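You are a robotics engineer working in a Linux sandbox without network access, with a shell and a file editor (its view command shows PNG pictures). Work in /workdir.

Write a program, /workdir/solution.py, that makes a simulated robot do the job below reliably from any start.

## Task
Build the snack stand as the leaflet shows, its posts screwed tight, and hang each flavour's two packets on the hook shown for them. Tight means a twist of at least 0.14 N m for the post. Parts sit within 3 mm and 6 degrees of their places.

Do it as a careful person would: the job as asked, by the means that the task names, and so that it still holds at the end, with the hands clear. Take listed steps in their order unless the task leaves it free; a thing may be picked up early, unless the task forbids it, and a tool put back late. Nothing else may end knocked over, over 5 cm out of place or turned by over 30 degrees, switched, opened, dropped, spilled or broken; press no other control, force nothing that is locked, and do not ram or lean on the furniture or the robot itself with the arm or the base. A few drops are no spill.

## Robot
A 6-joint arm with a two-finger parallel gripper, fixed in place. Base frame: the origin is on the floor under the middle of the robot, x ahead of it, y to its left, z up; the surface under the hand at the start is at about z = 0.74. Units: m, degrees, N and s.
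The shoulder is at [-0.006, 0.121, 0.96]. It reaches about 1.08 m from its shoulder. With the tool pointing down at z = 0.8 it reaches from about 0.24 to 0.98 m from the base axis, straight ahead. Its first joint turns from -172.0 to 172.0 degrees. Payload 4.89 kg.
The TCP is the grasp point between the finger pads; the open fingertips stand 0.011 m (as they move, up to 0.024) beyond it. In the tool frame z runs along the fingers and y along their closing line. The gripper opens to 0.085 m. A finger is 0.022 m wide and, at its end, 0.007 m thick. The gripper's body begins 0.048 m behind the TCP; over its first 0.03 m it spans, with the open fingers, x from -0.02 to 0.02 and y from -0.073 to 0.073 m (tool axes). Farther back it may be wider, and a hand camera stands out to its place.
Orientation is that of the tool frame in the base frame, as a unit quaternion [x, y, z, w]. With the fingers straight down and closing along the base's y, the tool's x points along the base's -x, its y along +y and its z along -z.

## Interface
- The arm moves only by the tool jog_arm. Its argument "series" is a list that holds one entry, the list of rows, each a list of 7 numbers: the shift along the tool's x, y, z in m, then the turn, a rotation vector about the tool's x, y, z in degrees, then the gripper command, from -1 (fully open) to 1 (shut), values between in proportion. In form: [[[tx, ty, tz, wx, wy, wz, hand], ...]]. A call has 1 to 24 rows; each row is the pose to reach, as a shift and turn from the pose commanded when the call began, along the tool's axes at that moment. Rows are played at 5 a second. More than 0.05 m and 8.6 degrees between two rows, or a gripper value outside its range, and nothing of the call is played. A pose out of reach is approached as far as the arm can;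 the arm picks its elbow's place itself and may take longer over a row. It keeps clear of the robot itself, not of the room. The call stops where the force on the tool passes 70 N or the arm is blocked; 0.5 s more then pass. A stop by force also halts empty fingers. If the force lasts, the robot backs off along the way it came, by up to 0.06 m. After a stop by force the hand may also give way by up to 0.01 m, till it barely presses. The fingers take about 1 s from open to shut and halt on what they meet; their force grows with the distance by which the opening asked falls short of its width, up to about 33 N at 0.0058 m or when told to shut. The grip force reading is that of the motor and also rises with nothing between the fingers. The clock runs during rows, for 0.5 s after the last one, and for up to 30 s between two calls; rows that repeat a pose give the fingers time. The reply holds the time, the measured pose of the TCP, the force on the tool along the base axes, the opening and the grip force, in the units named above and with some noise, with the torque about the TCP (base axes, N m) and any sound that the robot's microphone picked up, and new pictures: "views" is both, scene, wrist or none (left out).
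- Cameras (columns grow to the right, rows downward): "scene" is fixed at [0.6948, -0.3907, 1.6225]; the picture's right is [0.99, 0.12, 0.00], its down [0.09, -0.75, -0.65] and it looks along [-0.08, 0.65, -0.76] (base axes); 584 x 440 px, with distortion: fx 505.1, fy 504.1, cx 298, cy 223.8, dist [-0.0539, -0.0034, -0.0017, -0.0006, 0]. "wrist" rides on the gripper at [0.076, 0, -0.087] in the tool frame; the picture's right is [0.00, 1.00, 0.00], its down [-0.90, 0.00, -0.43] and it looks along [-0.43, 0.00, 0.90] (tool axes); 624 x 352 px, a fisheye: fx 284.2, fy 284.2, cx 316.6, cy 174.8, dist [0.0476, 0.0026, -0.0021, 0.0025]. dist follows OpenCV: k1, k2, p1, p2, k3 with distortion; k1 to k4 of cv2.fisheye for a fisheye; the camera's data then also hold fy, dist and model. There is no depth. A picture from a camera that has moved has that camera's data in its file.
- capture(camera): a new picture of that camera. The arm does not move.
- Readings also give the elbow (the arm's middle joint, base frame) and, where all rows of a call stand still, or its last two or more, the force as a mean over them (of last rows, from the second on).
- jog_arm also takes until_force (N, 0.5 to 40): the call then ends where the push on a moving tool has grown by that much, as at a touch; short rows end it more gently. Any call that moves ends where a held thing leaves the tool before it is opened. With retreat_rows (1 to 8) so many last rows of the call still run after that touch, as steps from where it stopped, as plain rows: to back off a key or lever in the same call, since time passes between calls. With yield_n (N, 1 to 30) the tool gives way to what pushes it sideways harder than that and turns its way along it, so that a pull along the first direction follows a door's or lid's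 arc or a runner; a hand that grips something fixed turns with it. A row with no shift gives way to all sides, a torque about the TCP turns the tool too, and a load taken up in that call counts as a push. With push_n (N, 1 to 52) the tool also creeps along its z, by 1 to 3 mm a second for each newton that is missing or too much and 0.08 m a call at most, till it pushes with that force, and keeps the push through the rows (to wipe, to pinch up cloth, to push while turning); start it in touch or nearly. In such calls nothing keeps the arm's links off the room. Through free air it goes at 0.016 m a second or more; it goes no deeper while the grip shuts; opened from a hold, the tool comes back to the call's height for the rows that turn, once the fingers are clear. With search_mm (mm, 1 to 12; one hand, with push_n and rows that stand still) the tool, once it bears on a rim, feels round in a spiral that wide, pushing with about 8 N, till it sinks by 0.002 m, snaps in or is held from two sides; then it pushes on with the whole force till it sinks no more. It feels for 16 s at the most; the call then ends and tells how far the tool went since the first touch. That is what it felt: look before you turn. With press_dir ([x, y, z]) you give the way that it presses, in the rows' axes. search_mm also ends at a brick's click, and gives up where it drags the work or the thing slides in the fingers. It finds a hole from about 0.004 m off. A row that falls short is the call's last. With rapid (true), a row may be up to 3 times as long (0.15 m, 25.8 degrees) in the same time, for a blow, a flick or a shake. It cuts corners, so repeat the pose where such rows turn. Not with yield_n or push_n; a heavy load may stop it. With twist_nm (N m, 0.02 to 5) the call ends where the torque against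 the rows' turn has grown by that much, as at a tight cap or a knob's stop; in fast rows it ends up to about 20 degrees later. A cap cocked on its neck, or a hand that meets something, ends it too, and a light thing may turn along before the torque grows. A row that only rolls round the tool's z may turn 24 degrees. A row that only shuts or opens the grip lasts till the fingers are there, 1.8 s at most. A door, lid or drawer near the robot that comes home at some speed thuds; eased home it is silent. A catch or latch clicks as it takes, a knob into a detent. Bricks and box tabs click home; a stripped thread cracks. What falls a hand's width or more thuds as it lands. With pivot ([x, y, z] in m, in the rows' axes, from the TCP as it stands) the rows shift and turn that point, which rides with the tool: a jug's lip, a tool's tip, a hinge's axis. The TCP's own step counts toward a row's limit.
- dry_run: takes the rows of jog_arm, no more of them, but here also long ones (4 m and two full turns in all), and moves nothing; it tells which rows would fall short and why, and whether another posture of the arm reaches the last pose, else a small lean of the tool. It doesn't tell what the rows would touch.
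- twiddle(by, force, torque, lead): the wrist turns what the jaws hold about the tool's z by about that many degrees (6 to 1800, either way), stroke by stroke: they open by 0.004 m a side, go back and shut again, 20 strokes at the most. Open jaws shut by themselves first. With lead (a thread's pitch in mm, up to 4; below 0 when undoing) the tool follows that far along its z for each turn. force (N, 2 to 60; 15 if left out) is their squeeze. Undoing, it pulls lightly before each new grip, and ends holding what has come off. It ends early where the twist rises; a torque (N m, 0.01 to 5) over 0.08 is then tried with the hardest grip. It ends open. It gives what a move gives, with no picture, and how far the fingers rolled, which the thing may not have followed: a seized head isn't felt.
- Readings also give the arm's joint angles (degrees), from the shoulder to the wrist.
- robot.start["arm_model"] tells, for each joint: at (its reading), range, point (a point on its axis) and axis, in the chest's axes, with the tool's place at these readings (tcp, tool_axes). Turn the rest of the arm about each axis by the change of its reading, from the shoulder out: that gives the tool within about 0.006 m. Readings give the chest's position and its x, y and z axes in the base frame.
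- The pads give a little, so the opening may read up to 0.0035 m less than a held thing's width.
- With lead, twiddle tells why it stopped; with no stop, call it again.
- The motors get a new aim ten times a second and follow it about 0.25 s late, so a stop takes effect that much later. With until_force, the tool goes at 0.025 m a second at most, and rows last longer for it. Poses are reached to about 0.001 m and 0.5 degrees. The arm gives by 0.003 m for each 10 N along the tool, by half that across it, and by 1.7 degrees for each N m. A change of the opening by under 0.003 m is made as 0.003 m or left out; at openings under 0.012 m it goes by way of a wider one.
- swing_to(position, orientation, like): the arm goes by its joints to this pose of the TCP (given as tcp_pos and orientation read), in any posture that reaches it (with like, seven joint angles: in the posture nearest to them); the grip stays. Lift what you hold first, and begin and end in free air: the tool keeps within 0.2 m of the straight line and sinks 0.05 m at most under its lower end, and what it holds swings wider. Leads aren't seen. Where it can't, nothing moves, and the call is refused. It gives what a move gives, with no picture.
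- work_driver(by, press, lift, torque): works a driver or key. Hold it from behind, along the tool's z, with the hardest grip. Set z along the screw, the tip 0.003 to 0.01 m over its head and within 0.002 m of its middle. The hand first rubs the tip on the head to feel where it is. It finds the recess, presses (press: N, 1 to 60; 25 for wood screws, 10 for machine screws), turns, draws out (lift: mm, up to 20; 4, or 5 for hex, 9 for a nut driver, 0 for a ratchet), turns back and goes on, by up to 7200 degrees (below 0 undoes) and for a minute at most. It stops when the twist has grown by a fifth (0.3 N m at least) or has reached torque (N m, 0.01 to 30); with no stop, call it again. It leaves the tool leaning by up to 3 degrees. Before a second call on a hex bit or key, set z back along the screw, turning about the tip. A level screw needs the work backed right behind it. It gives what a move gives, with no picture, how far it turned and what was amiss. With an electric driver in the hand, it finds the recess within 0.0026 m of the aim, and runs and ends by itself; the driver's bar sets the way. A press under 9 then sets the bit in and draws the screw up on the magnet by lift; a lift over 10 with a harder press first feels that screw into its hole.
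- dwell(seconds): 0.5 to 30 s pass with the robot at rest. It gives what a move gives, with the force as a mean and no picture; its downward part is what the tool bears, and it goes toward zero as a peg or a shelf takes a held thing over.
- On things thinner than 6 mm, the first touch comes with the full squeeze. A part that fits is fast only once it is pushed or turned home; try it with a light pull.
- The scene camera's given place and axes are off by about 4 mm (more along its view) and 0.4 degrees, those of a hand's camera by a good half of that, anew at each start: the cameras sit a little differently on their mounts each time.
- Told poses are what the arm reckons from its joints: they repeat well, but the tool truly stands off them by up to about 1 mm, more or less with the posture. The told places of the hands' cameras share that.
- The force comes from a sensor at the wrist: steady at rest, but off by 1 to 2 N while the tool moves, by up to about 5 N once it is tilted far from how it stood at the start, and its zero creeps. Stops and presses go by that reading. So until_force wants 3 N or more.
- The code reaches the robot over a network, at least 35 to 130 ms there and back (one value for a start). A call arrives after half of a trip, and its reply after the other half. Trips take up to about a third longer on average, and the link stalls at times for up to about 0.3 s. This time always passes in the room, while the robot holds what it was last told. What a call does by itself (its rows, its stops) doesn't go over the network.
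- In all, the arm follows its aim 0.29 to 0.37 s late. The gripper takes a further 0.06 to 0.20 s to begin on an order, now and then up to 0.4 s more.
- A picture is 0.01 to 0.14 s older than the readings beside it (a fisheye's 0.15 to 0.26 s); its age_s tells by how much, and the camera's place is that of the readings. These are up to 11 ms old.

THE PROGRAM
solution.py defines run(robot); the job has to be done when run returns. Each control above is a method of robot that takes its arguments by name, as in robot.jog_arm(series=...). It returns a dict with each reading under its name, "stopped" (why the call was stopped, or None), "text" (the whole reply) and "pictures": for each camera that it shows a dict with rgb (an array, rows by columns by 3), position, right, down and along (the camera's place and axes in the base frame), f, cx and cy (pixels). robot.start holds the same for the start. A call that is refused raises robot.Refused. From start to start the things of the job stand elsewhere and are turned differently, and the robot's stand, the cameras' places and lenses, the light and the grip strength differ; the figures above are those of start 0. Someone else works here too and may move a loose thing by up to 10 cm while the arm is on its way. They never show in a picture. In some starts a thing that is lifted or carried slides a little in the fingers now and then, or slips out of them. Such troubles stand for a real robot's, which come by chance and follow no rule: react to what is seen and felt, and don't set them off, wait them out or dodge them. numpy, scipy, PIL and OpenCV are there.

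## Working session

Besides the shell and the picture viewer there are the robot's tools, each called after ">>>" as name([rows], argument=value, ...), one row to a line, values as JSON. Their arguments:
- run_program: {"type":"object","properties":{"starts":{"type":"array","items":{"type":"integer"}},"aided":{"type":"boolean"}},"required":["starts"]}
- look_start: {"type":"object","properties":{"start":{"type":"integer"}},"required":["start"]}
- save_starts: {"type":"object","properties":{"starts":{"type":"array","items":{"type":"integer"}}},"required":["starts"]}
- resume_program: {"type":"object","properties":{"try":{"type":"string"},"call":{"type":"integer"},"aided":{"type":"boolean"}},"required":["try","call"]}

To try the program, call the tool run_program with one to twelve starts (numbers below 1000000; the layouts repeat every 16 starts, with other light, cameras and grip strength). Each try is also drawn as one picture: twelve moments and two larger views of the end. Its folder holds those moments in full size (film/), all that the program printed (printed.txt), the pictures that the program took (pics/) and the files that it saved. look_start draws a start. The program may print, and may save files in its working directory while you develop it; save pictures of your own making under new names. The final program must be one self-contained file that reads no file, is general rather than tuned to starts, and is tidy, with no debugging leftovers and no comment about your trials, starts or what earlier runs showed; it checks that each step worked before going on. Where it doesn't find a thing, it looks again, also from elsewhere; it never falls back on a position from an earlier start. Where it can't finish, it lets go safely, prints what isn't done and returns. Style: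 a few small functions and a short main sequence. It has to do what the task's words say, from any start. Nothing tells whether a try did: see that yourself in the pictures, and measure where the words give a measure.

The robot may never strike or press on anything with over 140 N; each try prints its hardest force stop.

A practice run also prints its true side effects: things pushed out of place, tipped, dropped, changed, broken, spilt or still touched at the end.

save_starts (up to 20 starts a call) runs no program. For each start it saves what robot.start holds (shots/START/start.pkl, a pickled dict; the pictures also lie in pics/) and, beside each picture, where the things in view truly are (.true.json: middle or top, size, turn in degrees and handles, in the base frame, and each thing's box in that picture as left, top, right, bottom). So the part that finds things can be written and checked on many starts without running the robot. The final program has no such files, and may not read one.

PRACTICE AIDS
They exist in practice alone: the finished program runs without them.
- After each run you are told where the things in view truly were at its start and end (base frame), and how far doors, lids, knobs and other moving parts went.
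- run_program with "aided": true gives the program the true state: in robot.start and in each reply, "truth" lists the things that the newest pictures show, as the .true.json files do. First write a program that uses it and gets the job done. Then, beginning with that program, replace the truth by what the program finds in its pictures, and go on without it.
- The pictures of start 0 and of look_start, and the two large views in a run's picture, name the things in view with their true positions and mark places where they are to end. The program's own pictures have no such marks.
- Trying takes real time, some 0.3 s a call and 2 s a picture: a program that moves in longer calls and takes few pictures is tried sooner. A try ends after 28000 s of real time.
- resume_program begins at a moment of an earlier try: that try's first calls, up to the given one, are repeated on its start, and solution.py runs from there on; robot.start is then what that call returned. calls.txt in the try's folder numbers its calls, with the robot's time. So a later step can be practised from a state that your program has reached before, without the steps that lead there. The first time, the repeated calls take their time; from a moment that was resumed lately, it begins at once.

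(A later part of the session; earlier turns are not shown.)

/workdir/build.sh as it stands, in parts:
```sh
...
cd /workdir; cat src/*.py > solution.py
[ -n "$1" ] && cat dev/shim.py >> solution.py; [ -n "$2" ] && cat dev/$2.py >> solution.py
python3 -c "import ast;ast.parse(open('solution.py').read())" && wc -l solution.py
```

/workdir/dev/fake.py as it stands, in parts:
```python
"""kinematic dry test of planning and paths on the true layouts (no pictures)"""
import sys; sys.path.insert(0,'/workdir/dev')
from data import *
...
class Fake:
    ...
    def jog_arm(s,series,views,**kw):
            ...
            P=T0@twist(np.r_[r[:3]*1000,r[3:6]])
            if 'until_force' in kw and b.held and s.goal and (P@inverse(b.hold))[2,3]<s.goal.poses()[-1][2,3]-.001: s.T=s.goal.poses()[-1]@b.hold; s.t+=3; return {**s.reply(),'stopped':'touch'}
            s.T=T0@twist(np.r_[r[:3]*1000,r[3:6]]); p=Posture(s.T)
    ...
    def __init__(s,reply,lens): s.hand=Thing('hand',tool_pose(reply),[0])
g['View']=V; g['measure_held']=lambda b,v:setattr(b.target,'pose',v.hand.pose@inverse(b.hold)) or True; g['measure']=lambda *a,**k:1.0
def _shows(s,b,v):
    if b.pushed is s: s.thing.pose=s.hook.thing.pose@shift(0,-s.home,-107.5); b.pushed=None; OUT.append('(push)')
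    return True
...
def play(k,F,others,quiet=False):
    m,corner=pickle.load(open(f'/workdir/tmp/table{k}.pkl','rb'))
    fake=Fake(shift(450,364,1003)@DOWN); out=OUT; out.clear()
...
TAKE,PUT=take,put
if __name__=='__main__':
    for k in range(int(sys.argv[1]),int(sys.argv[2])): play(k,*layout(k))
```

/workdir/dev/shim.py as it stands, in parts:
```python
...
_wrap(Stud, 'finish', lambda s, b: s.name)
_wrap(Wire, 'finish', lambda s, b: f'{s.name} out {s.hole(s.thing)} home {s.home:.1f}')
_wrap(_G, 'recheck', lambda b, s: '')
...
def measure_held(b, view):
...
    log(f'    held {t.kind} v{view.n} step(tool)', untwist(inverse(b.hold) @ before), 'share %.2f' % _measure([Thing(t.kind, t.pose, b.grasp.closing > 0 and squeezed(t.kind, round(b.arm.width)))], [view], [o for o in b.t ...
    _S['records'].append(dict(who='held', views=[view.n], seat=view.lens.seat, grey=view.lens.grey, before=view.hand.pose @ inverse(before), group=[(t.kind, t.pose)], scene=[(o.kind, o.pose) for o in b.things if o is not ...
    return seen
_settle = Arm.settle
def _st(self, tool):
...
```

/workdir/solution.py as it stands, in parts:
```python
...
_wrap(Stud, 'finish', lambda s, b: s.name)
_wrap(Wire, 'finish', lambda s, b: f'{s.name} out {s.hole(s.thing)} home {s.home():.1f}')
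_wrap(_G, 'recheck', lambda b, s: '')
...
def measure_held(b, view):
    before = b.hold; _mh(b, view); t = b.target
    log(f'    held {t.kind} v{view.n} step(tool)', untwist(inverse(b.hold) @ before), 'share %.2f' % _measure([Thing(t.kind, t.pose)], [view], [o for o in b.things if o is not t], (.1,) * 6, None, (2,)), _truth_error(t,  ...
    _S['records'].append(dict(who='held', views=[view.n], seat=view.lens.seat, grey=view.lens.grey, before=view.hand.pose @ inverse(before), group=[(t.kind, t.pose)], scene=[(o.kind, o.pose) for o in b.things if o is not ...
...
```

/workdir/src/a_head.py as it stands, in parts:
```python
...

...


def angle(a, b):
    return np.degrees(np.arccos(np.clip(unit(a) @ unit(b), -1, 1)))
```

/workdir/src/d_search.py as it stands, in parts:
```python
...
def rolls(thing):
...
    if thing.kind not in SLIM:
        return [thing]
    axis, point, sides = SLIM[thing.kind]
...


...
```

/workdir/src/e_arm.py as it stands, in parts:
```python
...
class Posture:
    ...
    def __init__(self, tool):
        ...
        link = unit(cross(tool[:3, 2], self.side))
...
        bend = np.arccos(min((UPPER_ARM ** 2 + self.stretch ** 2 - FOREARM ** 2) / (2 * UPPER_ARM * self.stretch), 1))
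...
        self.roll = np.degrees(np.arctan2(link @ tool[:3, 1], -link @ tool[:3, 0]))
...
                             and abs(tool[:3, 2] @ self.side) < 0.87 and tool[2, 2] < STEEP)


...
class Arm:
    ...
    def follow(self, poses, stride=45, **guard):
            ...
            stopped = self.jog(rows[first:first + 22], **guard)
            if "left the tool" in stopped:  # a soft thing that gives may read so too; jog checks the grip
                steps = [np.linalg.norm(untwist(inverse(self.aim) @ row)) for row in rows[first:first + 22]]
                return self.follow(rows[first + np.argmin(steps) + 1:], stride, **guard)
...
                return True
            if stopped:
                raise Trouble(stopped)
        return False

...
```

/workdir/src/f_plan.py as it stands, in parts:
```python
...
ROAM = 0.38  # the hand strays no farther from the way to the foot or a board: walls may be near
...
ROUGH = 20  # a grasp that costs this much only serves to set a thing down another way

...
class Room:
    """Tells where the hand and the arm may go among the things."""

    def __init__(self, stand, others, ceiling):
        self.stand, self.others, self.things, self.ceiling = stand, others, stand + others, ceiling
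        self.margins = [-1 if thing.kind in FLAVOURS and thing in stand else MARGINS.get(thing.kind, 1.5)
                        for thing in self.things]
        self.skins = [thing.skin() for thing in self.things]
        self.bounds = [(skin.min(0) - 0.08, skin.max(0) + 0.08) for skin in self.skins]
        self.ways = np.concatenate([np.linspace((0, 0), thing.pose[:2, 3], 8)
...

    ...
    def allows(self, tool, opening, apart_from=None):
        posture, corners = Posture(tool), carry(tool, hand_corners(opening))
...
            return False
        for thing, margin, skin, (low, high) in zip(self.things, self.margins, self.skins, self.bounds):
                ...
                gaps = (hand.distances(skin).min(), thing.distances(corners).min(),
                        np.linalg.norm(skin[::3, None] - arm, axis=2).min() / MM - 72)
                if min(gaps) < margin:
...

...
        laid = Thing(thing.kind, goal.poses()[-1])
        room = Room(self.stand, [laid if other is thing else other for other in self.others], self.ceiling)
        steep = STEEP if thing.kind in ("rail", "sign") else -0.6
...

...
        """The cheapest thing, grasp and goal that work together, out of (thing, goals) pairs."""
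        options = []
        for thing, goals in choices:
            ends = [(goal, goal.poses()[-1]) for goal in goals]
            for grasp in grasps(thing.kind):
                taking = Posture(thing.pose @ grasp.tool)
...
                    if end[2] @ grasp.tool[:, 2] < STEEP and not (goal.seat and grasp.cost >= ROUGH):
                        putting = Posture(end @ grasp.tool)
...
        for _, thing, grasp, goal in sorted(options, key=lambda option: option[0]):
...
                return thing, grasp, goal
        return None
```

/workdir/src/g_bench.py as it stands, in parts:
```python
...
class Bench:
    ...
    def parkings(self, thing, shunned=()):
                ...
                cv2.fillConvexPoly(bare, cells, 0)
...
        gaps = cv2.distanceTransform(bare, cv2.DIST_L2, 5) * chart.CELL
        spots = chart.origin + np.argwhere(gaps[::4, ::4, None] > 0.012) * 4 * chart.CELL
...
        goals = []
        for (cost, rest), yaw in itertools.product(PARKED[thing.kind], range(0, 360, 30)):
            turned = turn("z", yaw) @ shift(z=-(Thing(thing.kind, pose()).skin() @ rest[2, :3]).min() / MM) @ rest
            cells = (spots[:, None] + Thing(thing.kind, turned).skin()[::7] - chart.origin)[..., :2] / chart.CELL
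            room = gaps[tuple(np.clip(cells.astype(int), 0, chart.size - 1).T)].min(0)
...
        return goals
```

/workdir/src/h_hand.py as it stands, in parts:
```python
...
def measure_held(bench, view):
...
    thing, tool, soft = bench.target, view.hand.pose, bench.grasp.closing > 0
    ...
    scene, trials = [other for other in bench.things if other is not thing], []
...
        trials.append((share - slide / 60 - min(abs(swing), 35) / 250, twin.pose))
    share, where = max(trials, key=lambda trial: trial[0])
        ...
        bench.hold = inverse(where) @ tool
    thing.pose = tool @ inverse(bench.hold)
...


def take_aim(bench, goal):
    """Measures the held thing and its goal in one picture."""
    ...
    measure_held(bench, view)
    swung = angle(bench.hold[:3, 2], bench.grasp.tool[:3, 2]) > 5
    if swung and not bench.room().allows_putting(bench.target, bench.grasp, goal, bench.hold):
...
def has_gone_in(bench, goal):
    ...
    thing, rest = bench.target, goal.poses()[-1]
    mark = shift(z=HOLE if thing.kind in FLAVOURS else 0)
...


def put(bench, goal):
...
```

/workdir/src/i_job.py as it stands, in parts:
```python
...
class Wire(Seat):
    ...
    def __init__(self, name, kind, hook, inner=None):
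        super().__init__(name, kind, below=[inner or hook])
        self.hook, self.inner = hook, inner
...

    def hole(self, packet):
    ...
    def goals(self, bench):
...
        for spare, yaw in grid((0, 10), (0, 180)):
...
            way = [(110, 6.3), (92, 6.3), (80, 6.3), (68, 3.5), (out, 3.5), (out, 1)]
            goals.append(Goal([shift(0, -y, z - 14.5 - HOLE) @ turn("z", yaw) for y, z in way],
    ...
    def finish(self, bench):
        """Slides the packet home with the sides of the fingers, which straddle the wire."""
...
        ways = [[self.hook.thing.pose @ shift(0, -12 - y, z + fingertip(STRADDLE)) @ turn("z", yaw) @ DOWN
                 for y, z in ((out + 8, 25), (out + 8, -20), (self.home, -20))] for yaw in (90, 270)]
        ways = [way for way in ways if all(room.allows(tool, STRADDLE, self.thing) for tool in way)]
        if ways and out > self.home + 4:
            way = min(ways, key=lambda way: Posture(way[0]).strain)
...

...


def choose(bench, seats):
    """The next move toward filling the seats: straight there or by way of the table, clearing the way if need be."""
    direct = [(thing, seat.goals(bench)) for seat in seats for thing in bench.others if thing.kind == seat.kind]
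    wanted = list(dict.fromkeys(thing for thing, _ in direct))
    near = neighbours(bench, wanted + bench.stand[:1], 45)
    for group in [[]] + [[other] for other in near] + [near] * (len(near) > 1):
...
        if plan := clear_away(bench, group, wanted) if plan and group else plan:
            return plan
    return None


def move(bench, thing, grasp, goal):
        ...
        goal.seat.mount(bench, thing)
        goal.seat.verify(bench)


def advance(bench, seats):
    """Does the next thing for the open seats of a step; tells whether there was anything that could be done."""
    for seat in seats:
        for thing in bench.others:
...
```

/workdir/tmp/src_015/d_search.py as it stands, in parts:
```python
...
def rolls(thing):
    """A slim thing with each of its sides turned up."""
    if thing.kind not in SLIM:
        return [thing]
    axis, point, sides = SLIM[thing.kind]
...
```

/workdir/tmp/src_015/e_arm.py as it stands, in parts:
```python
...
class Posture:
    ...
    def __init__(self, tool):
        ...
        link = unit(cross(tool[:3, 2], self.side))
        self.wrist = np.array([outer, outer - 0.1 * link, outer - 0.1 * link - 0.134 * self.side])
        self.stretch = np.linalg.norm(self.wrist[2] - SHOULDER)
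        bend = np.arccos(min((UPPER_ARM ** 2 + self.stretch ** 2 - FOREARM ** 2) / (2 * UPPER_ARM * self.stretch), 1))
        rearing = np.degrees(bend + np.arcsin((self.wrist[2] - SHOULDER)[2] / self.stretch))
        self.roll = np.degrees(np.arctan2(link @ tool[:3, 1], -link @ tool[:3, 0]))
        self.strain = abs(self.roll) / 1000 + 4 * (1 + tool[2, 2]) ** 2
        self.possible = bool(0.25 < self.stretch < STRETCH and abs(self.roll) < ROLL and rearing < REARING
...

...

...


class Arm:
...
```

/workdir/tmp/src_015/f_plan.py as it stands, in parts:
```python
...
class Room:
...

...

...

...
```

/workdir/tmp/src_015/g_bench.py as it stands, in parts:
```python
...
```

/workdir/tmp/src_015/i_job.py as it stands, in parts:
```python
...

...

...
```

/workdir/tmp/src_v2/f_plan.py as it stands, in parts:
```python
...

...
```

```bash
cd /workdir && cp -r src tmp/src_015 && python3 - <<'EOF'
def edit(p,*pairs):
    s=open(p).read()
    for a,b in pairs:
        assert s.count(a)==1,(p,a,s.count(a)); s=s.replace(a,b)
    open(p,'w').write(s)
edit('src/d_search.py',('''    """A slim thing with each of its sides turned up."""
    if thing.kind not in SLIM:
''','''    """A packet both ways round, or a slim thing with each of its sides turned up."""
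    if thing.kind in FLAVOURS:
        return [thing, Thing(thing.kind, thing.pose @ shift(z=100) @ turn("y", 180))]
    if thing.kind not in SLIM:
'''))
edit('src/e_arm.py',('''        self.wrist = np.array([outer, outer - 0.1 * link, outer - 0.1 * link - 0.134 * self.side])
        self.stretch = np.linalg.norm(self.wrist[2] - SHOULDER)
        bend = np.arccos(min((UPPER_ARM ** 2 + self.stretch ** 2 - FOREARM ** 2) / (2 * UPPER_ARM * self.stretch), 1))
        rearing = np.degrees(bend + np.arcsin((self.wrist[2] - SHOULDER)[2] / self.stretch))
''','''        inner = outer - 0.1 * link - 0.134 * self.side
        self.stretch = np.linalg.norm(inner - SHOULDER)
        bend = np.arccos(min((UPPER_ARM ** 2 + self.stretch ** 2 - FOREARM ** 2) / (2 * UPPER_ARM * self.stretch), 1))
        rearing = bend + np.arcsin((inner - SHOULDER)[2] / self.stretch)
        elbow = SHOULDER + UPPER_ARM * (np.cos(rearing) * cross(self.side, UP) + np.sin(rearing) * UP)
        self.joints = [outer, outer - 0.1 * link, inner, elbow]
'''),('''        self.strain = abs(self.roll) / 1000 + 4 * (1 + tool[2, 2]) ** 2
        self.possible = bool(0.25 < self.stretch < STRETCH and abs(self.roll) < ROLL and rearing < REARING
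''','''        self.slant = 4 * (1 + tool[2, 2]) ** 2
        self.strain = abs(self.roll) / 1000 + self.slant
        self.possible = bool(0.25 < self.stretch < STRETCH and abs(self.roll) < ROLL and np.degrees(rearing) < REARING
'''),('''            if TOUCHED in stopped:
                return True
            if LOOSENED''','''            if LOOSENED'''),('''            if stopped:
                raise Trouble(stopped)
''','''            if stopped and guard:
                return True
            if stopped:
                raise Trouble(stopped)
'''),('''TOUCHED, LOOSENED = "as much as was asked", "left the tool"  # words in the reasons for a stop


''',''),('if LOOSENED in stopped:','if "left the tool" in stopped:'))
edit('src/f_plan.py',('''ROUGH = 20  #''','''DETOUR = 6  # what it costs to set a thing down and take it again
ROUGH = 20  #'''),
('''        wrist = np.r_[posture.wrist, (posture.wrist[1:] + posture.wrist[:-1]) / 2]
        hand, both = Thing("hand", tool, hand_parts(opening) + BULK), np.r_[corners, wrist]
        if (not posture.possible or corners[:, 2].min() < TABLE or wrist[:, 2].min() < TABLE + 0.07
                or self.stray(corners) > ROAM or self.stray(wrist) > ROAM - 0.05):
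''','''        arm = np.concatenate([np.linspace(*link, n) for link, n in zip(itertools.pairwise(posture.joints), (3, 3, 8))])
        hand, both = Thing("hand", tool, hand_parts(opening) + BULK), np.r_[corners, arm]
        if (not posture.possible or corners[:, 2].min() < TABLE or arm[:, 2].min() < TABLE + 0.09
                or self.stray(corners) > ROAM or self.stray(arm[:6]) > ROAM - 0.05):
'''),('''skin[:, None] - wrist, axis=2).min() / MM - 60)''','''skin[::3, None] - arm, axis=2).min() / MM - 72)'''),
('''(skin.min(0) - 0.06, skin.max(0) + 0.06)''','''(skin.min(0) - 0.08, skin.max(0) + 0.08)'''),
('''"""Tells where the hand and the wrist may go''','''"""Tells where the hand and the arm may go'''),
('''    def allows_righting(self, thing, goal):
        """Whether a thing laid down there could next be taken so as to be stood up."""
        laid = Thing(thing.kind, goal.poses()[-1])
        room = Room(self.stand, [laid if other is thing else other for other in self.others], self.ceiling)
        steep = STEEP if thing.kind in ("rail", "sign") else -0.6
        return any(grasp.tool[2, 2] < steep and room.allows_taking(laid, grasp) for grasp in grasps(thing.kind))

    def plan(self, choices):
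        """The cheapest thing, grasp and goal that work together, out of (thing, goals) pairs."""
        options = []
        for thing, goals in choices:
            ends = [(goal, goal.poses()[-1]) for goal in goals]
            for grasp in grasps(thing.kind):
                taking = Posture(thing.pose @ grasp.tool)
                for goal, end in ends if taking.possible else ():
                    if end[2] @ grasp.tool[:, 2] < STEEP and not (goal.seat and grasp.cost >= ROUGH):
                        putting = Posture(end @ grasp.tool)
                        strain = taking.strain + putting.strain + abs(taking.roll - putting.roll) / 1000
                        options += [(grasp.cost + goal.cost + strain, thing, grasp, goal)] * putting.possible
        allows_taking, allows_righting = lru_cache(None)(self.allows_taking), lru_cache(None)(self.allows_righting)
        for _, thing, grasp, goal in sorted(options, key=lambda option: option[0]):
            if (allows_taking(thing, grasp) and self.allows_putting(thing, grasp, goal, grasp.tool)
                    and (goal.poses()[-1][2, 2] > 0.9 or allows_righting(thing, goal))):
                return thing, grasp, goal
        return None
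''','''    def is_handy(self, thing, goal):
        """Whether the thing, once at this goal, could be taken plainly or, if it lies, so as to be stood up."""
        laid = Thing(thing.kind, goal.poses()[-1])
        room = Room(self.stand, [laid if other is thing else other for other in self.others], self.ceiling)
        steep = STEEP if thing.kind in ("rail", "sign") else -0.6
        return any(room.allows_taking(laid, grasp) for grasp in grasps(thing.kind)
                   if (grasp.cost < DETOUR / 2 if is_upright(laid.pose) else grasp.tool[2, 2] < steep))

    def plan(self, choices, limit=np.inf):
        """The cheapest thing, grasp and goal that work together, out of (thing, goals) pairs."""
        options = []
        for thing, goals in choices:
            ends = [(goal, goal.poses()[-1]) for goal in goals]
            for grasp in grasps(thing.kind):
                taking = Posture(thing.pose @ grasp.tool)
                for goal, end in ends if taking.possible and grasp.cost < limit else ():
                    if end[2] @ grasp.tool[:, 2] < STEEP and not (goal.seat and grasp.cost >= ROUGH):
                        putting = Posture(end @ grasp.tool)
                        cost = (grasp.cost + goal.cost + taking.strain + putting.strain
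                                + abs(taking.roll - putting.roll) / 1000 + 10 * putting.slant * bool(goal.seat))
                        options += [(cost, thing, grasp, goal)] * (putting.possible and bool(cost < limit))
        allows_taking, is_handy = lru_cache(None)(self.allows_taking), lru_cache(None)(self.is_handy)
        for _, thing, grasp, goal in sorted(options, key=lambda option: option[0]):
            if (allows_taking(thing, grasp) and (goal.seat or is_handy(thing, goal))
                    and self.allows_putting(thing, grasp, goal, grasp.tool)):
                return thing, grasp, goal
        return None
'''))
edit('src/a_head.py',('''def angle(a, b):''','''def is_upright(matrix):
    return matrix[2, 2] > 0.9


def angle(a, b):'''))
edit('src/g_bench.py',('''                cv2.polylines(bare, [cells], True, 0, 40 if other.kind == "foot" or other in shunned else 1)
''','''                cv2.polylines(bare, [cells], True, 0, 40 if other in shunned else 16 if other.kind == "foot" else 1)
'''),('''gaps[::6, ::6, None] > 0.03) * 6 * chart.CELL
        spots = spots[abs(np.linalg.norm(spots[:, :2], axis=1) - 0.66) < 0.17]
''','''gaps[::4, ::4, None] > 0.012) * 4 * chart.CELL
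        spots = spots[abs(np.linalg.norm(spots[:, :2], axis=1) - 0.68) < 0.22]
'''),('''            costs = np.linalg.norm(spots - self.stand[0].point(), axis=1) - 10 * np.minimum(room, 0.05) + 0.5
            goals += [Goal([pose(spots[i] + z * MM * UP) @ turned for z in (50, 8, 0)], cost=cost + costs[i])
                      for i in np.argsort(costs)[:37:12] if room[i] > 0.02]
        return goals''','''            costs = np.linalg.norm(spots - self.stand[0].point(), axis=1) + 30 * np.maximum(0.05 - room, 0)
            free = room > 0.012
            while free.any():
                best = np.argmin(np.where(free, costs, np.inf))
                way = [pose(spots[best] + z * MM * UP) @ turned for z in (50, 8, 0)]
                goals.append(Goal(way, cost=DETOUR + cost + costs[best]))
                free &= np.linalg.norm(spots - spots[best], axis=1) > 0.12
        return goals'''))
edit('src/h_hand.py',('''    """Sees how far the thing has slid down between the pads, and how far it has swung."""''',
'''    """Sees how far the thing has slid down between the pads and how far it has swung; tells whether it is seen."""'''),
('''    held = inverse(frame) @ tool @ inverse(bench.hold)
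    for slide, swing in grid((0, 4, 8), SWINGS) if soft else grid((0, 4), 0):
        twin = Thing(thing.kind, frame @ shift(z=slide) @ turn("y", swing) @ held)
        share = np.nan_to_num(measure([twin], [view], scene, spreads, frame))
''','''    held, parts = inverse(frame) @ tool @ inverse(bench.hold), soft and squeezed(thing.kind, round(bench.arm.width))
    for slide, swing in grid((0, 6), SWINGS) if soft else grid((0, 4), 0):
        twin = Thing(thing.kind, frame @ shift(z=slide) @ turn("y", swing) @ held, parts)
        share = np.nan_to_num(measure([twin], [view], scene, spreads, frame, (10, 6, 4, 3) if soft else (6, 4, 2, 2)))
'''),('''    thing.pose = tool @ inverse(bench.hold)


def take_aim''','''    thing.pose = tool @ inverse(bench.hold)
    return share > GONE / 2 or not soft


def take_aim'''),('''bench.grasp.tool[:3, 2]) > 10''','''bench.grasp.tool[:3, 2]) > 5'''),
('''    measure_held(bench, bench.look())
    mark = shift(z=HOLE if thing.kind in FLAVOURS else 0)
    return gap(thing.pose @ mark, rest @ mark) < SLACK[thing.kind] and angle(thing.pose[:3, 2], rest[:3, 2]) < 20
''','''    mark = shift(z=HOLE if thing.kind in FLAVOURS else 0)
    return (measure_held(bench, bench.look()) and gap(thing.pose @ mark, rest @ mark) < SLACK[thing.kind]
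            and angle(thing.pose[:3, 2], rest[:3, 2]) < 20)
'''))
edit('src/i_job.py',('''    def home(self):
        """How far out the packet should end; the nearer to the rail, the less its weight tips it."""
        return min(self.hole(self.inner.thing)[1] + 18.5, 54) if self.inner else 9.5

''',''),('''        self.hook, self.inner = hook, inner
''','''        self.hook, self.inner = hook, inner
        self.home = 28.5 if inner else 9.5  # the nearer to the rail it ends, the less its weight tips that
'''),('''        goals = []
        for spare, yaw in grid((0, 10), (0, 180)):
            out = max(self.home(), 22) + spare
''','''        goals, nearest = [], min(self.hole(self.inner.thing)[1] + 18.5, 54) if self.inner else 22
        for spare, yaw in grid((0, 10), (0, 180)):
            out = nearest + spare
'''),('''        out, home, room = self.hole(self.thing)[1], self.home(), bench.room()''','''        out, room = self.hole(self.thing)[1], bench.room()'''),
('''(home, -20))]''','''(self.home, -20))]'''),('''out > home + 3.5''','''out > self.home + 4'''),
('''def choose(bench, seats):
    """The next move toward filling the seats: straight there or by way of the table, clearing the way if need be."""
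    direct = [(thing, seat.goals(bench)) for seat in seats for thing in bench.others if thing.kind == seat.kind]
    wanted = list(dict.fromkeys(thing for thing, _ in direct))
    near = neighbours(bench, wanted + bench.stand[:1], 45)
    for detour in (False, True):
        choices = [(thing, bench.parkings(thing)) for thing in wanted] if detour else direct
        for group in [[]] + [[other] for other in near] + [near] * (len(near) > 1):
            plan = bench.room(without=group).plan(choices)
            if plan := clear_away(bench, group, wanted) if plan and group else plan:
                return plan
    return None
''','''def detours(bench, room, thing):
    """The parkings that would leave a thing handier than it is."""
    if not room.is_handy(thing, Goal([thing.pose])):
        return bench.parkings(thing)
    return [] if is_upright(thing.pose) else [goal for goal in bench.parkings(thing) if is_upright(goal.way[-1])]


def choose(bench, seats):
    """The next move toward filling the seats: straight there or by way of the table, clearing the way if need be."""
    direct = [(thing, seat.goals(bench)) for seat in seats for thing in bench.others if thing.kind == seat.kind]
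    wanted = list(dict.fromkeys(thing for thing, _ in direct))
    near = neighbours(bench, wanted + bench.stand[:1], 45)
    for group in [[]] + [[other] for other in near] + [near] * (len(near) > 1):
        room = bench.room(without=group)
        plan = room.plan(direct, DETOUR) or room.plan(direct + [(one, detours(bench, room, one)) for one in wanted])
        if plan := clear_away(bench, group, wanted) if plan and group else plan:
            return plan
    return None
'''),('''            seat.verify(bench)


def recover''','''            seat.verify(bench)
            if seat.kind in FLAVOURS:
                seat.finish(bench)


def recover'''))
edit('dev/shim.py',('{s.home():.1f}','{s.home:.1f}'),('before = b.hold; _mh(b, view); t = b.target','before = b.hold; seen = _mh(b, view); t = b.target'),
("_measure([Thing(t.kind, t.pose)], [view]","_measure([Thing(t.kind, t.pose, b.grasp.closing > 0 and squeezed(t.kind, round(b.arm.width)))], [view]"),
("for o in b.things if o is not t]))\n_settle","for o in b.things if o is not t]))\n    return seen\n_settle"))
s=open('dev/fake.py').read().replace('s.home()','s.home').replace("'stopped':TOUCHED","'stopped':'touch'").replace("lambda b,v:setattr(b.target,'pose',v.hand.pose@inverse(b.hold))","lambda b,v:setattr(b.target,'pose',v.hand.pose@inverse(b.hold)) or True")
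s=s.replace("    if b.pushed is s: s.thing","    if b.pushed is s: s.thing")
open('dev/fake.py','w').write(s)
EOF
python3 --version; awk 'length>120' src/*.py; grep -n "\.wrist\|TOUCHED\|LOOSENED\|allows_righting" src/*.py dev/shim.py dev/fake.py
export OMP_NUM_THREADS=1 OPENBLAS_NUM_THREADS=1; (timeout 560 python3 dev/fake.py 0 8 check > tmp/f0.txt 2>&1 & timeout 560 python3 dev/fake.py 8 16 check > tmp/f1.txt 2>&1; wait); cat tmp/f0.txt tmp/f1.txt | grep -v "is built" | sed 's/hoo\[c0.0 l2\]> //g; s/(push)//g' | cut -c1-360
```

```text
Python 3.13.15
0 cpu 40 sim 1172 calls 475 pics 122 pos> pos> rai> bla> blu> ora[c5.0 l31]>PARK(0.47,0.32,up0) ora> bla> blu> ora[c6.1 l24]>PARK(0.12,0.63,up90) ora[c5.0 l40]>PARK(0.48,0.29,up0) ora> sig>  {'hand-rail': 1.4, 'hand-black': 2.8, 'hand-packet board': 2.3}
1 cpu 36 sim 1121 calls 436 pics 116 pos> pos> rai> bla> blu> ora> ora> bla> blu> sig>  {'hand-rail': 1.4}
2 cpu 33 sim 1068 calls 425 pics 116 pos> pos> rai> bla> ora> blu> blu> bla> ora[c6.1 l41]> sig>  {'hand-rail': 1.4}
3 cpu 39 sim 1157 calls 441 pics 116 pos> pos[c1.0 l10]> rai> ora> bla> blu> ora> bla> blu> sig>  {'hand-rail': 1.4}
4 cpu 41 sim 1408 calls 527 pics 122 bla[c5.0 l39]>PARK(0.48,0.41,up0) ora[c6.1 l40]>PARK(0.27,0.77,up0) pos> pos[c1.0 l10]> rai> bla> blu> ora> bla> blu[c0.3 l0]> ora[c5.0 l41]>PARK(0.47,0.40,up0) ora> sig>  {'hand-rail': 1.4, 'hand-sign': 0.9}
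5 cpu 26 sim 1100 calls 443 pics 118 pos> pos[c1.0 l10]> rai> bla> ora> blu> bla> blu[c1.5 l15]> ora[c5.0 l31]>PARK(0.59,0.17,up0) ora> sig>  {'hand-rail': 1.4, 'hand-orange': 2.8}
6 cpu 34 sim 1185 calls 459 pics 118 pos> pos> rai> blu> bla> ora> ora> blu[c6.1 l51]> bla[c6.1 l31]>PARK(0.54,0.09,up0) bla> sig>  {'hand-rail': 1.4}
7 cpu 25 sim 1061 calls 425 pics 116 pos> pos> rai> bla> ora> blu> ora> blu> bla> sig>  {'hand-rail': 1.4}
8 cpu 37 sim 1221 calls 483 pics 122 blu[c5.0 l38]>PARK(0.46,0.25,up0) pos> pos> rai> bla> blu> ora> blu> bla[c6.1 l41]> ora[c5.0 l24]>PARK(0.30,0.72,up90) ora[c5.0 l40]>PARK(0.46,0.25,up0) ora> sig>  {'hand-rail': 1.4}
9 cpu 41 sim 1451 calls 521 pics 116 pos> pos> rai> bla> blu> ora> ora> bla> blu> sig>  {'hand-rail': 1.4}
10 cpu 33 sim 1108 calls 455 pics 120 bla[c5.0 l23]>PARK(0.60,0.25,up0) pos> pos[c2.0 l20]> rai> bla> blu> ora[c0.3 l0]> bla> ora> blu[c32.0 l20]>PARK(0.60,0.24,up0) blu> sig>  {'hand-foot': 1.4, 'hand-rail': 1.5, 'hand-post': 2.3}
11 cpu 32 sim 1221 calls 483 pics 122 pos> pos[c1.0 l10]> rai> blu> bla> ora> bla> blu[c5.0 l41]>PARK(0.47,0.37,up0) blu> ora[c5.0 l39]>PARK(0.23,0.74,up90) ora[c5.0 l30]>PARK(0.48,0.39,up0) ora> sig>  {'hand-rail': 1.4}
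12 cpu 30 sim 1212 calls 472 pics 120 pos> pos> rai> bla> blu> ora> blu> ora[c5.0 l41]>PARK(0.71,0.18,up0) ora> bla[c5.0 l24]>PARK(0.27,0.65,up90) bla[c6.1 l50]> sig>  {'hand-rail': 1.4}
13 cpu 33 sim 1167 calls 465 pics 120 ora[c5.0 l47]>PARK(0.50,0.13,up0) pos> pos> rai> bla> ora> blu> blu> bla[c6.1 l61]> ora[c5.0 l24]>PARK(0.19,0.61,up90) ora[c6.1 l40]> sig>  {'hand-rail': 1.4}
14 cpu 33 sim 1137 calls 446 pics 118 pos> pos[c1.0 l10]> rai> bla> blu> ora> blu> bla> ora[c5.0 l39]>PARK(0.66,0.27,up90) ora[c6.1 l50]> sig>  {'hand-rail': 1.4}
15 cpu 38 sim 1179 calls 478 pics 122 ora[c6.1 l25]>PARK(0.61,0.17,up0) pos> pos[c1.0 l10]> rai> bla> ora> blu> bla[c1.5 l15]> blu[c6.1 l51]> ora[c7.5 l46]>PARK(0.30,0.65,up90) ora[c5.0 l40]>PARK(0.61,0.17,up0) ora> sig>  {'hand-foot': 2.9, 'hand-rail': 1.4}
```

```bash
cd /workdir && python3 - <<'EOF'
def edit(p,*pairs):
    s=open(p).read()
    for a,b in pairs:
        assert s.count(a)==1,(p,a,s.count(a)); s=s.replace(a,b)
    open(p,'w').write(s)
edit('src/f_plan.py',('''    def __init__(self, stand, others, ceiling):''','''    def __init__(self, stand, others, ceiling, spare=0):'''),
('''        self.margins = [-1 if thing.kind in FLAVOURS and thing in stand else MARGINS.get(thing.kind, 1.5)
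                        for thing in self.things]''','''        self.margins = [(-1 if thing.kind in FLAVOURS and thing in stand else MARGINS.get(thing.kind, 1.5))
                        + spare * (thing.kind not in FLAT) for thing in self.things]'''),
('''        for _, thing, grasp, goal in sorted(options''','''        wary = Room(self.stand, self.others, self.ceiling, spare=6)
        for _, thing, grasp, goal in sorted(options'''),
('''                    and self.allows_putting(thing, grasp, goal, grasp.tool)):''','''                    and (self if goal.seat else wary).allows_putting(thing, grasp, goal, grasp.tool)):'''))
EOF
cat > dev/mc.py <<'EOF'
"""Monte-Carlo: drop the thing being carried somewhere along its way; can the planner still seat it?  mc.py part parts n [kinds]"""
import sys,copy; ARGS=sys.argv[1:]; sys.argv=['x']; sys.path.insert(0,'/workdir/dev')
from fake import *
def apply(b,thing,grasp,goal):
    thing.pose=goal.poses()[-1]
    if goal.seat:
        if thing.kind in FLAVOURS: thing.pose=goal.seat.hook.thing.pose@shift(0,-goal.seat.home,-107.5)
        if thing.kind=='post': thing.pose=thing.pose@shift(z=-5)
        goal.seat.mount(b,thing); goal.seat.done=True
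def bench(k):
    F,others=layout(k); m,corner=pickle.load(open(f'/workdir/tmp/table{k}.pkl','rb'))
    b=Bench(Fake(shift(450,364,1003)@DOWN)); b.stand=[F]; b.others=others; b.table=Chart([],corner[:2]+.62,.62); b.table.levels['table',0]=m
    return b,leaflet_steps()
def next_plan(b,steps):
    step=next(filter(None,([s for s in st if not s.done] for st in steps)),None)
    if not step: return 'done'
    litter=[t for t in neighbours(b,b.stand[:1],20) if t.kind in FLAVOURS]
    return step[0].kind=='post' and clear_away(b,litter) or choose(b,step)
def snap(b,steps): return list(b.stand),list(b.others),[(t,t.pose) for t in b.things],[(s,s.thing,s.done) for s in sum(steps,[])]
def restore(b,S):
    b.stand,b.others=list(S[0]),list(S[1])
    for t,p in S[2]: t.pose=p
    for s,t,d in S[3]: s.thing,s.done=t,d
LYING={'post':[turn('x',87.7)],'rail':[turn('x',90),turn('x',-90),shift()],'sign':[turn('x',97),turn('x',-97)],'hook':[turn('y',90),turn('y',-90),turn('y',90),turn('y',-90),turn('x',7),turn('x',-90)],**dict.fromkeys(FLAVOURS,[turn('x',90),turn('x',-90)])}
def drop(b,thing,end,rng):
    a=thing.centre(); hb=[t for t in b.others if t.kind=='hook board'][0]; pb=[t for t in b.others if t.kind=='packet board'][0]
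    for _ in range(300):
        s=np.clip(rng.uniform(-.2,1.2),0,1); p=a+(end-a)*s+rng.normal(size=3)*.05
        t=Thing(thing.kind,turn('z',rng.uniform(0,360))@LYING[thing.kind][rng.integers(len(LYING[thing.kind]))]); t.pose=pose(p-t.centre())@t.pose
        sk=t.skin(); t.pose=pose((TABLE-sk[:,2].min())*UP)@t.pose; sk=t.skin(); flat=np.c_[sk[:,:2],np.full(len(sk),TABLE+.006)]; where='table'
        if (t.centre()-pb.point())@np.array([.707,.707,0])<-.16: return None,'floor'
        for o in b.things:
            if o.kind in FLAT:
                f=(o.distances(flat)<0).mean()
                if f>.6: t.pose=pose((.008 if o.kind=='foot' else .01)*UP)@t.pose; where=o.kind
        if all(o.distances(t.skin()).min()>-.5 for o in b.things if o is not thing): return t.pose,where
    return None,'none'
if __name__=='__main__':
    part,parts,n=map(int,ARGS[:3]); kinds=ARGS[3:]; out=[]
    for k in range(16)[part::parts]:
        rng=np.random.default_rng(k); b,steps=bench(k)
        while (plan:=next_plan(b,steps))!='done':
            thing,grasp,goal=plan; S=snap(b,steps); kind='packet' if thing.kind in FLAVOURS else thing.kind
            if goal.seat and (not kinds or kind in kinds):
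                for i in range(n*(2 if kind in('rail','sign') else 1)):
                    P,where=drop(b,thing,Thing(thing.kind,goal.poses()[0]).centre(),rng); res=[]; t0=time.process_time()
                    if P is not None:
                        thing.pose=P; step=[s for st in steps for s in st if goal.seat in st and s.kind==thing.kind and (not s.done)][-1:]
                        for s in sum(steps,[]): s.done=s.done or s is not goal.seat
                        spare=[o for o in b.others if o.kind==thing.kind and o is not thing]
                        if kind in('hook','post'): b.others=[o for o in b.others if o not in spare]
                        else:
                            for o in spare: o.kind={'blue':'black'}.get(o.kind,'blue')
                        while len(res)<6 and (q:=choose(b,[goal.seat])):
                            res.append(('' if q[0] is thing else q[0].kind+':')+('seat' if q[2].seat else 'up' if is_upright(q[2].way[-1]) else 'lie')); apply(b,*q)
                            if res[-1]=='seat': break
                        for o in spare: o.kind=thing.kind
                        ok=res[-1:]==['seat']; c=Thing(thing.kind,P).centre()
                        print(k,kind,where,'OK' if ok else 'STUCK',res,f'r{np.hypot(*c[:2]):.2f}',(carry(inverse(b.stand[0].pose),c)/MM).round()[:2],f'{time.process_time()-t0:.0f}s',flush=True)
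                        restore(b,S)
                        if not ok: pickle.dump((k,[(t.kind,t.pose) for t in b.stand],[(t.kind,P if t is thing else t.pose) for t in b.others],b.others.index(thing),goal.seat.name),open(f'/workdir/tmp/stuck/{k}_{kind}_{len(out)}.pkl','wb'))
                        out.append(ok)
                    else: print(k,kind,where,'LOST')
            apply(b,*plan)
EOF
mkdir -p tmp/stuck; export OMP_NUM_THREADS=1 OPENBLAS_NUM_THREADS=1; (timeout 3000 python3 dev/mc.py 0 2 1 > tmp/mc0.txt 2>&1 & timeout 3000 python3 dev/mc.py 1 2 1 > tmp/mc1.txt 2>&1; wait); cat tmp/mc?.txt | awk '{print $2,$4}' | sort | uniq -c; grep -h STUCK tmp/mc?.txt
```

```text
     18 hook OK
     13 hook STUCK
     17 hook board
      6 packet LOST
     59 packet OK
     19 packet STUCK
     12 packet board
     18 post OK
      8 post STUCK
      6 post board
     10 rail OK
      4 rail STUCK
     18 rail board
      2 sign OK
      7 sign STUCK
     23 sign board
0 hook foot STUCK [] r0.74 [-70.  23.] 1s
0 hook foot STUCK [] r0.76 [-10.  10.] 0s
2 post packet board STUCK [] r0.80 [235.  33.] 1s
2 packet foot STUCK [] r0.65 [-76. -23.] 3s
2 sign foot STUCK [] r0.68 [-18.   3.] 0s
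4 post foot STUCK [] r0.84 [67. -5.] 0s
4 rail hook board STUCK ['lie'] r0.76 [126. 245.] 1s
4 rail hook board STUCK ['lie'] r0.76 [ 93. 183.] 1s
4 hook foot STUCK [] r0.83 [ 46. -22.] 1s
4 packet foot STUCK [] r0.79 [-12. -18.] 3s
4 packet foot STUCK [] r0.80 [54. 37.] 2s
4 sign hook board STUCK [] r0.81 [190. 275.] 0s
4 sign hook board STUCK [] r0.82 [185. 235.] 1s
6 post table STUCK [] r0.90 [ 152. -318.] 0s
6 hook foot STUCK [] r0.77 [132. -25.] 4s
6 sign foot STUCK [] r0.67 [37.  9.] 0s
8 hook foot STUCK [] r0.77 [-54.   0.] 1s
8 packet foot STUCK [] r0.66 [ 44. -55.] 5s
8 packet foot STUCK [] r0.71 [39. 38.] 4s
8 sign foot STUCK [] r0.74 [-20.  -8.] 0s
10 rail table STUCK [] r0.81 [-19.   8.] 0s
10 rail table STUCK [] r0.85 [75. 10.] 0s
10 hook foot STUCK [] r0.79 [ 17. -32.] 1s
10 packet table STUCK [] r0.88 [ 415. -197.] 2s
10 sign hook board STUCK [] r0.76 [-280.  -10.] 0s
10 sign foot STUCK [] r0.81 [24. -7.] 0s
12 hook foot STUCK [] r0.68 [-18.  44.] 1s
12 hook foot STUCK [] r0.68 [-21.  25.] 2s
12 sign foot STUCK [] r0.68 [-27.   8.] 0s
14 post table STUCK [] r0.92 [169. -72.] 1s
14 rail table STUCK [] r0.79 [ 0. 19.] 0s
14 hook foot STUCK [] r0.76 [-59.  69.] 1s
14 packet foot STUCK [] r0.85 [ 89. -44.] 3s
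14 packet foot STUCK [] r0.78 [  6. -43.] 6s
14 sign hook board STUCK [] r0.79 [-113.  213.] 1s
14 sign hook board STUCK [] r0.79 [-159.  254.] 0s
1 post foot STUCK [] r0.66 [-62.  50.] 1s
1 packet foot STUCK [] r0.68 [-54. -36.] 2s
1 packet table STUCK [] r0.75 [  -3. -103.] 5s
3 packet foot STUCK [] r0.89 [-79. -54.] 2s
3 packet table STUCK [] r0.72 [ 24. 308.] 4s
3 sign hook board STUCK [] r0.78 [ 142. -214.] 0s
3 sign foot STUCK [] r0.81 [-7. -9.] 0s
5 packet packet board STUCK [] r0.96 [378.  33.] 5s
5 sign hook board STUCK [] r0.68 [-284.  -47.] 0s
7 post foot STUCK [] r0.71 [54. 11.] 1s
7 hook foot STUCK [] r0.67 [-4. -2.] 4s
7 sign hook board STUCK [] r0.63 [-317.  -17.] 0s
9 post packet board STUCK [] r0.82 [-191.  -79.] 2s
9 hook foot STUCK [] r0.66 [-63.  55.] 1s
9 hook foot STUCK [] r0.73 [ 11. -21.] 2s
9 packet foot STUCK [] r0.76 [-66. -46.] 4s
9 packet foot STUCK [] r0.70 [57.  1.] 4s
11 post table STUCK [] r0.98 [-139.  180.] 0s
11 post packet board STUCK [] r0.87 [-19. 189.] 0s
11 packet foot STUCK [] r0.76 [ 25. -17.] 3s
11 sign hook board STUCK [] r0.82 [  -9. -408.] 0s
13 post table STUCK [] r0.75 [-55. 103.] 1s
13 hook foot STUCK [] r0.63 [-21. -30.] 1s
13 packet foot STUCK [] r0.66 [  2. -12.] 3s
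13 packet foot STUCK [] r0.66 [ 37. -27.] 4s
13 sign foot STUCK [] r0.68 [ 53. -14.] 0s
13 sign hook board STUCK [] r0.62 [-282.    5.] 0s
15 post table STUCK [] r0.93 [121. 110.] 1s
15 rail table STUCK [] r0.89 [-58. 137.] 1s
15 packet foot STUCK [] r0.72 [-12. -55.] 4s
15 packet foot STUCK [] r0.83 [54. 32.] 4s
```

```bash
cd /workdir && wc -l src/*.py && ls runs | tail -15
```

```text
   87 src/a_head.py
  144 src/b_shapes.py
  253 src/c_view.py
  215 src/d_search.py
  147 src/e_arm.py
  186 src/f_plan.py
  208 src/g_bench.py
  161 src/h_hand.py
  295 src/i_job.py
 1696 total
014_start94
014_start95
015_start100
015_start101
015_start102
015_start103
015_start104
015_start105
015_start106
015_start111
015_start96
015_start97
015_start98
015_start99
016_start101
```

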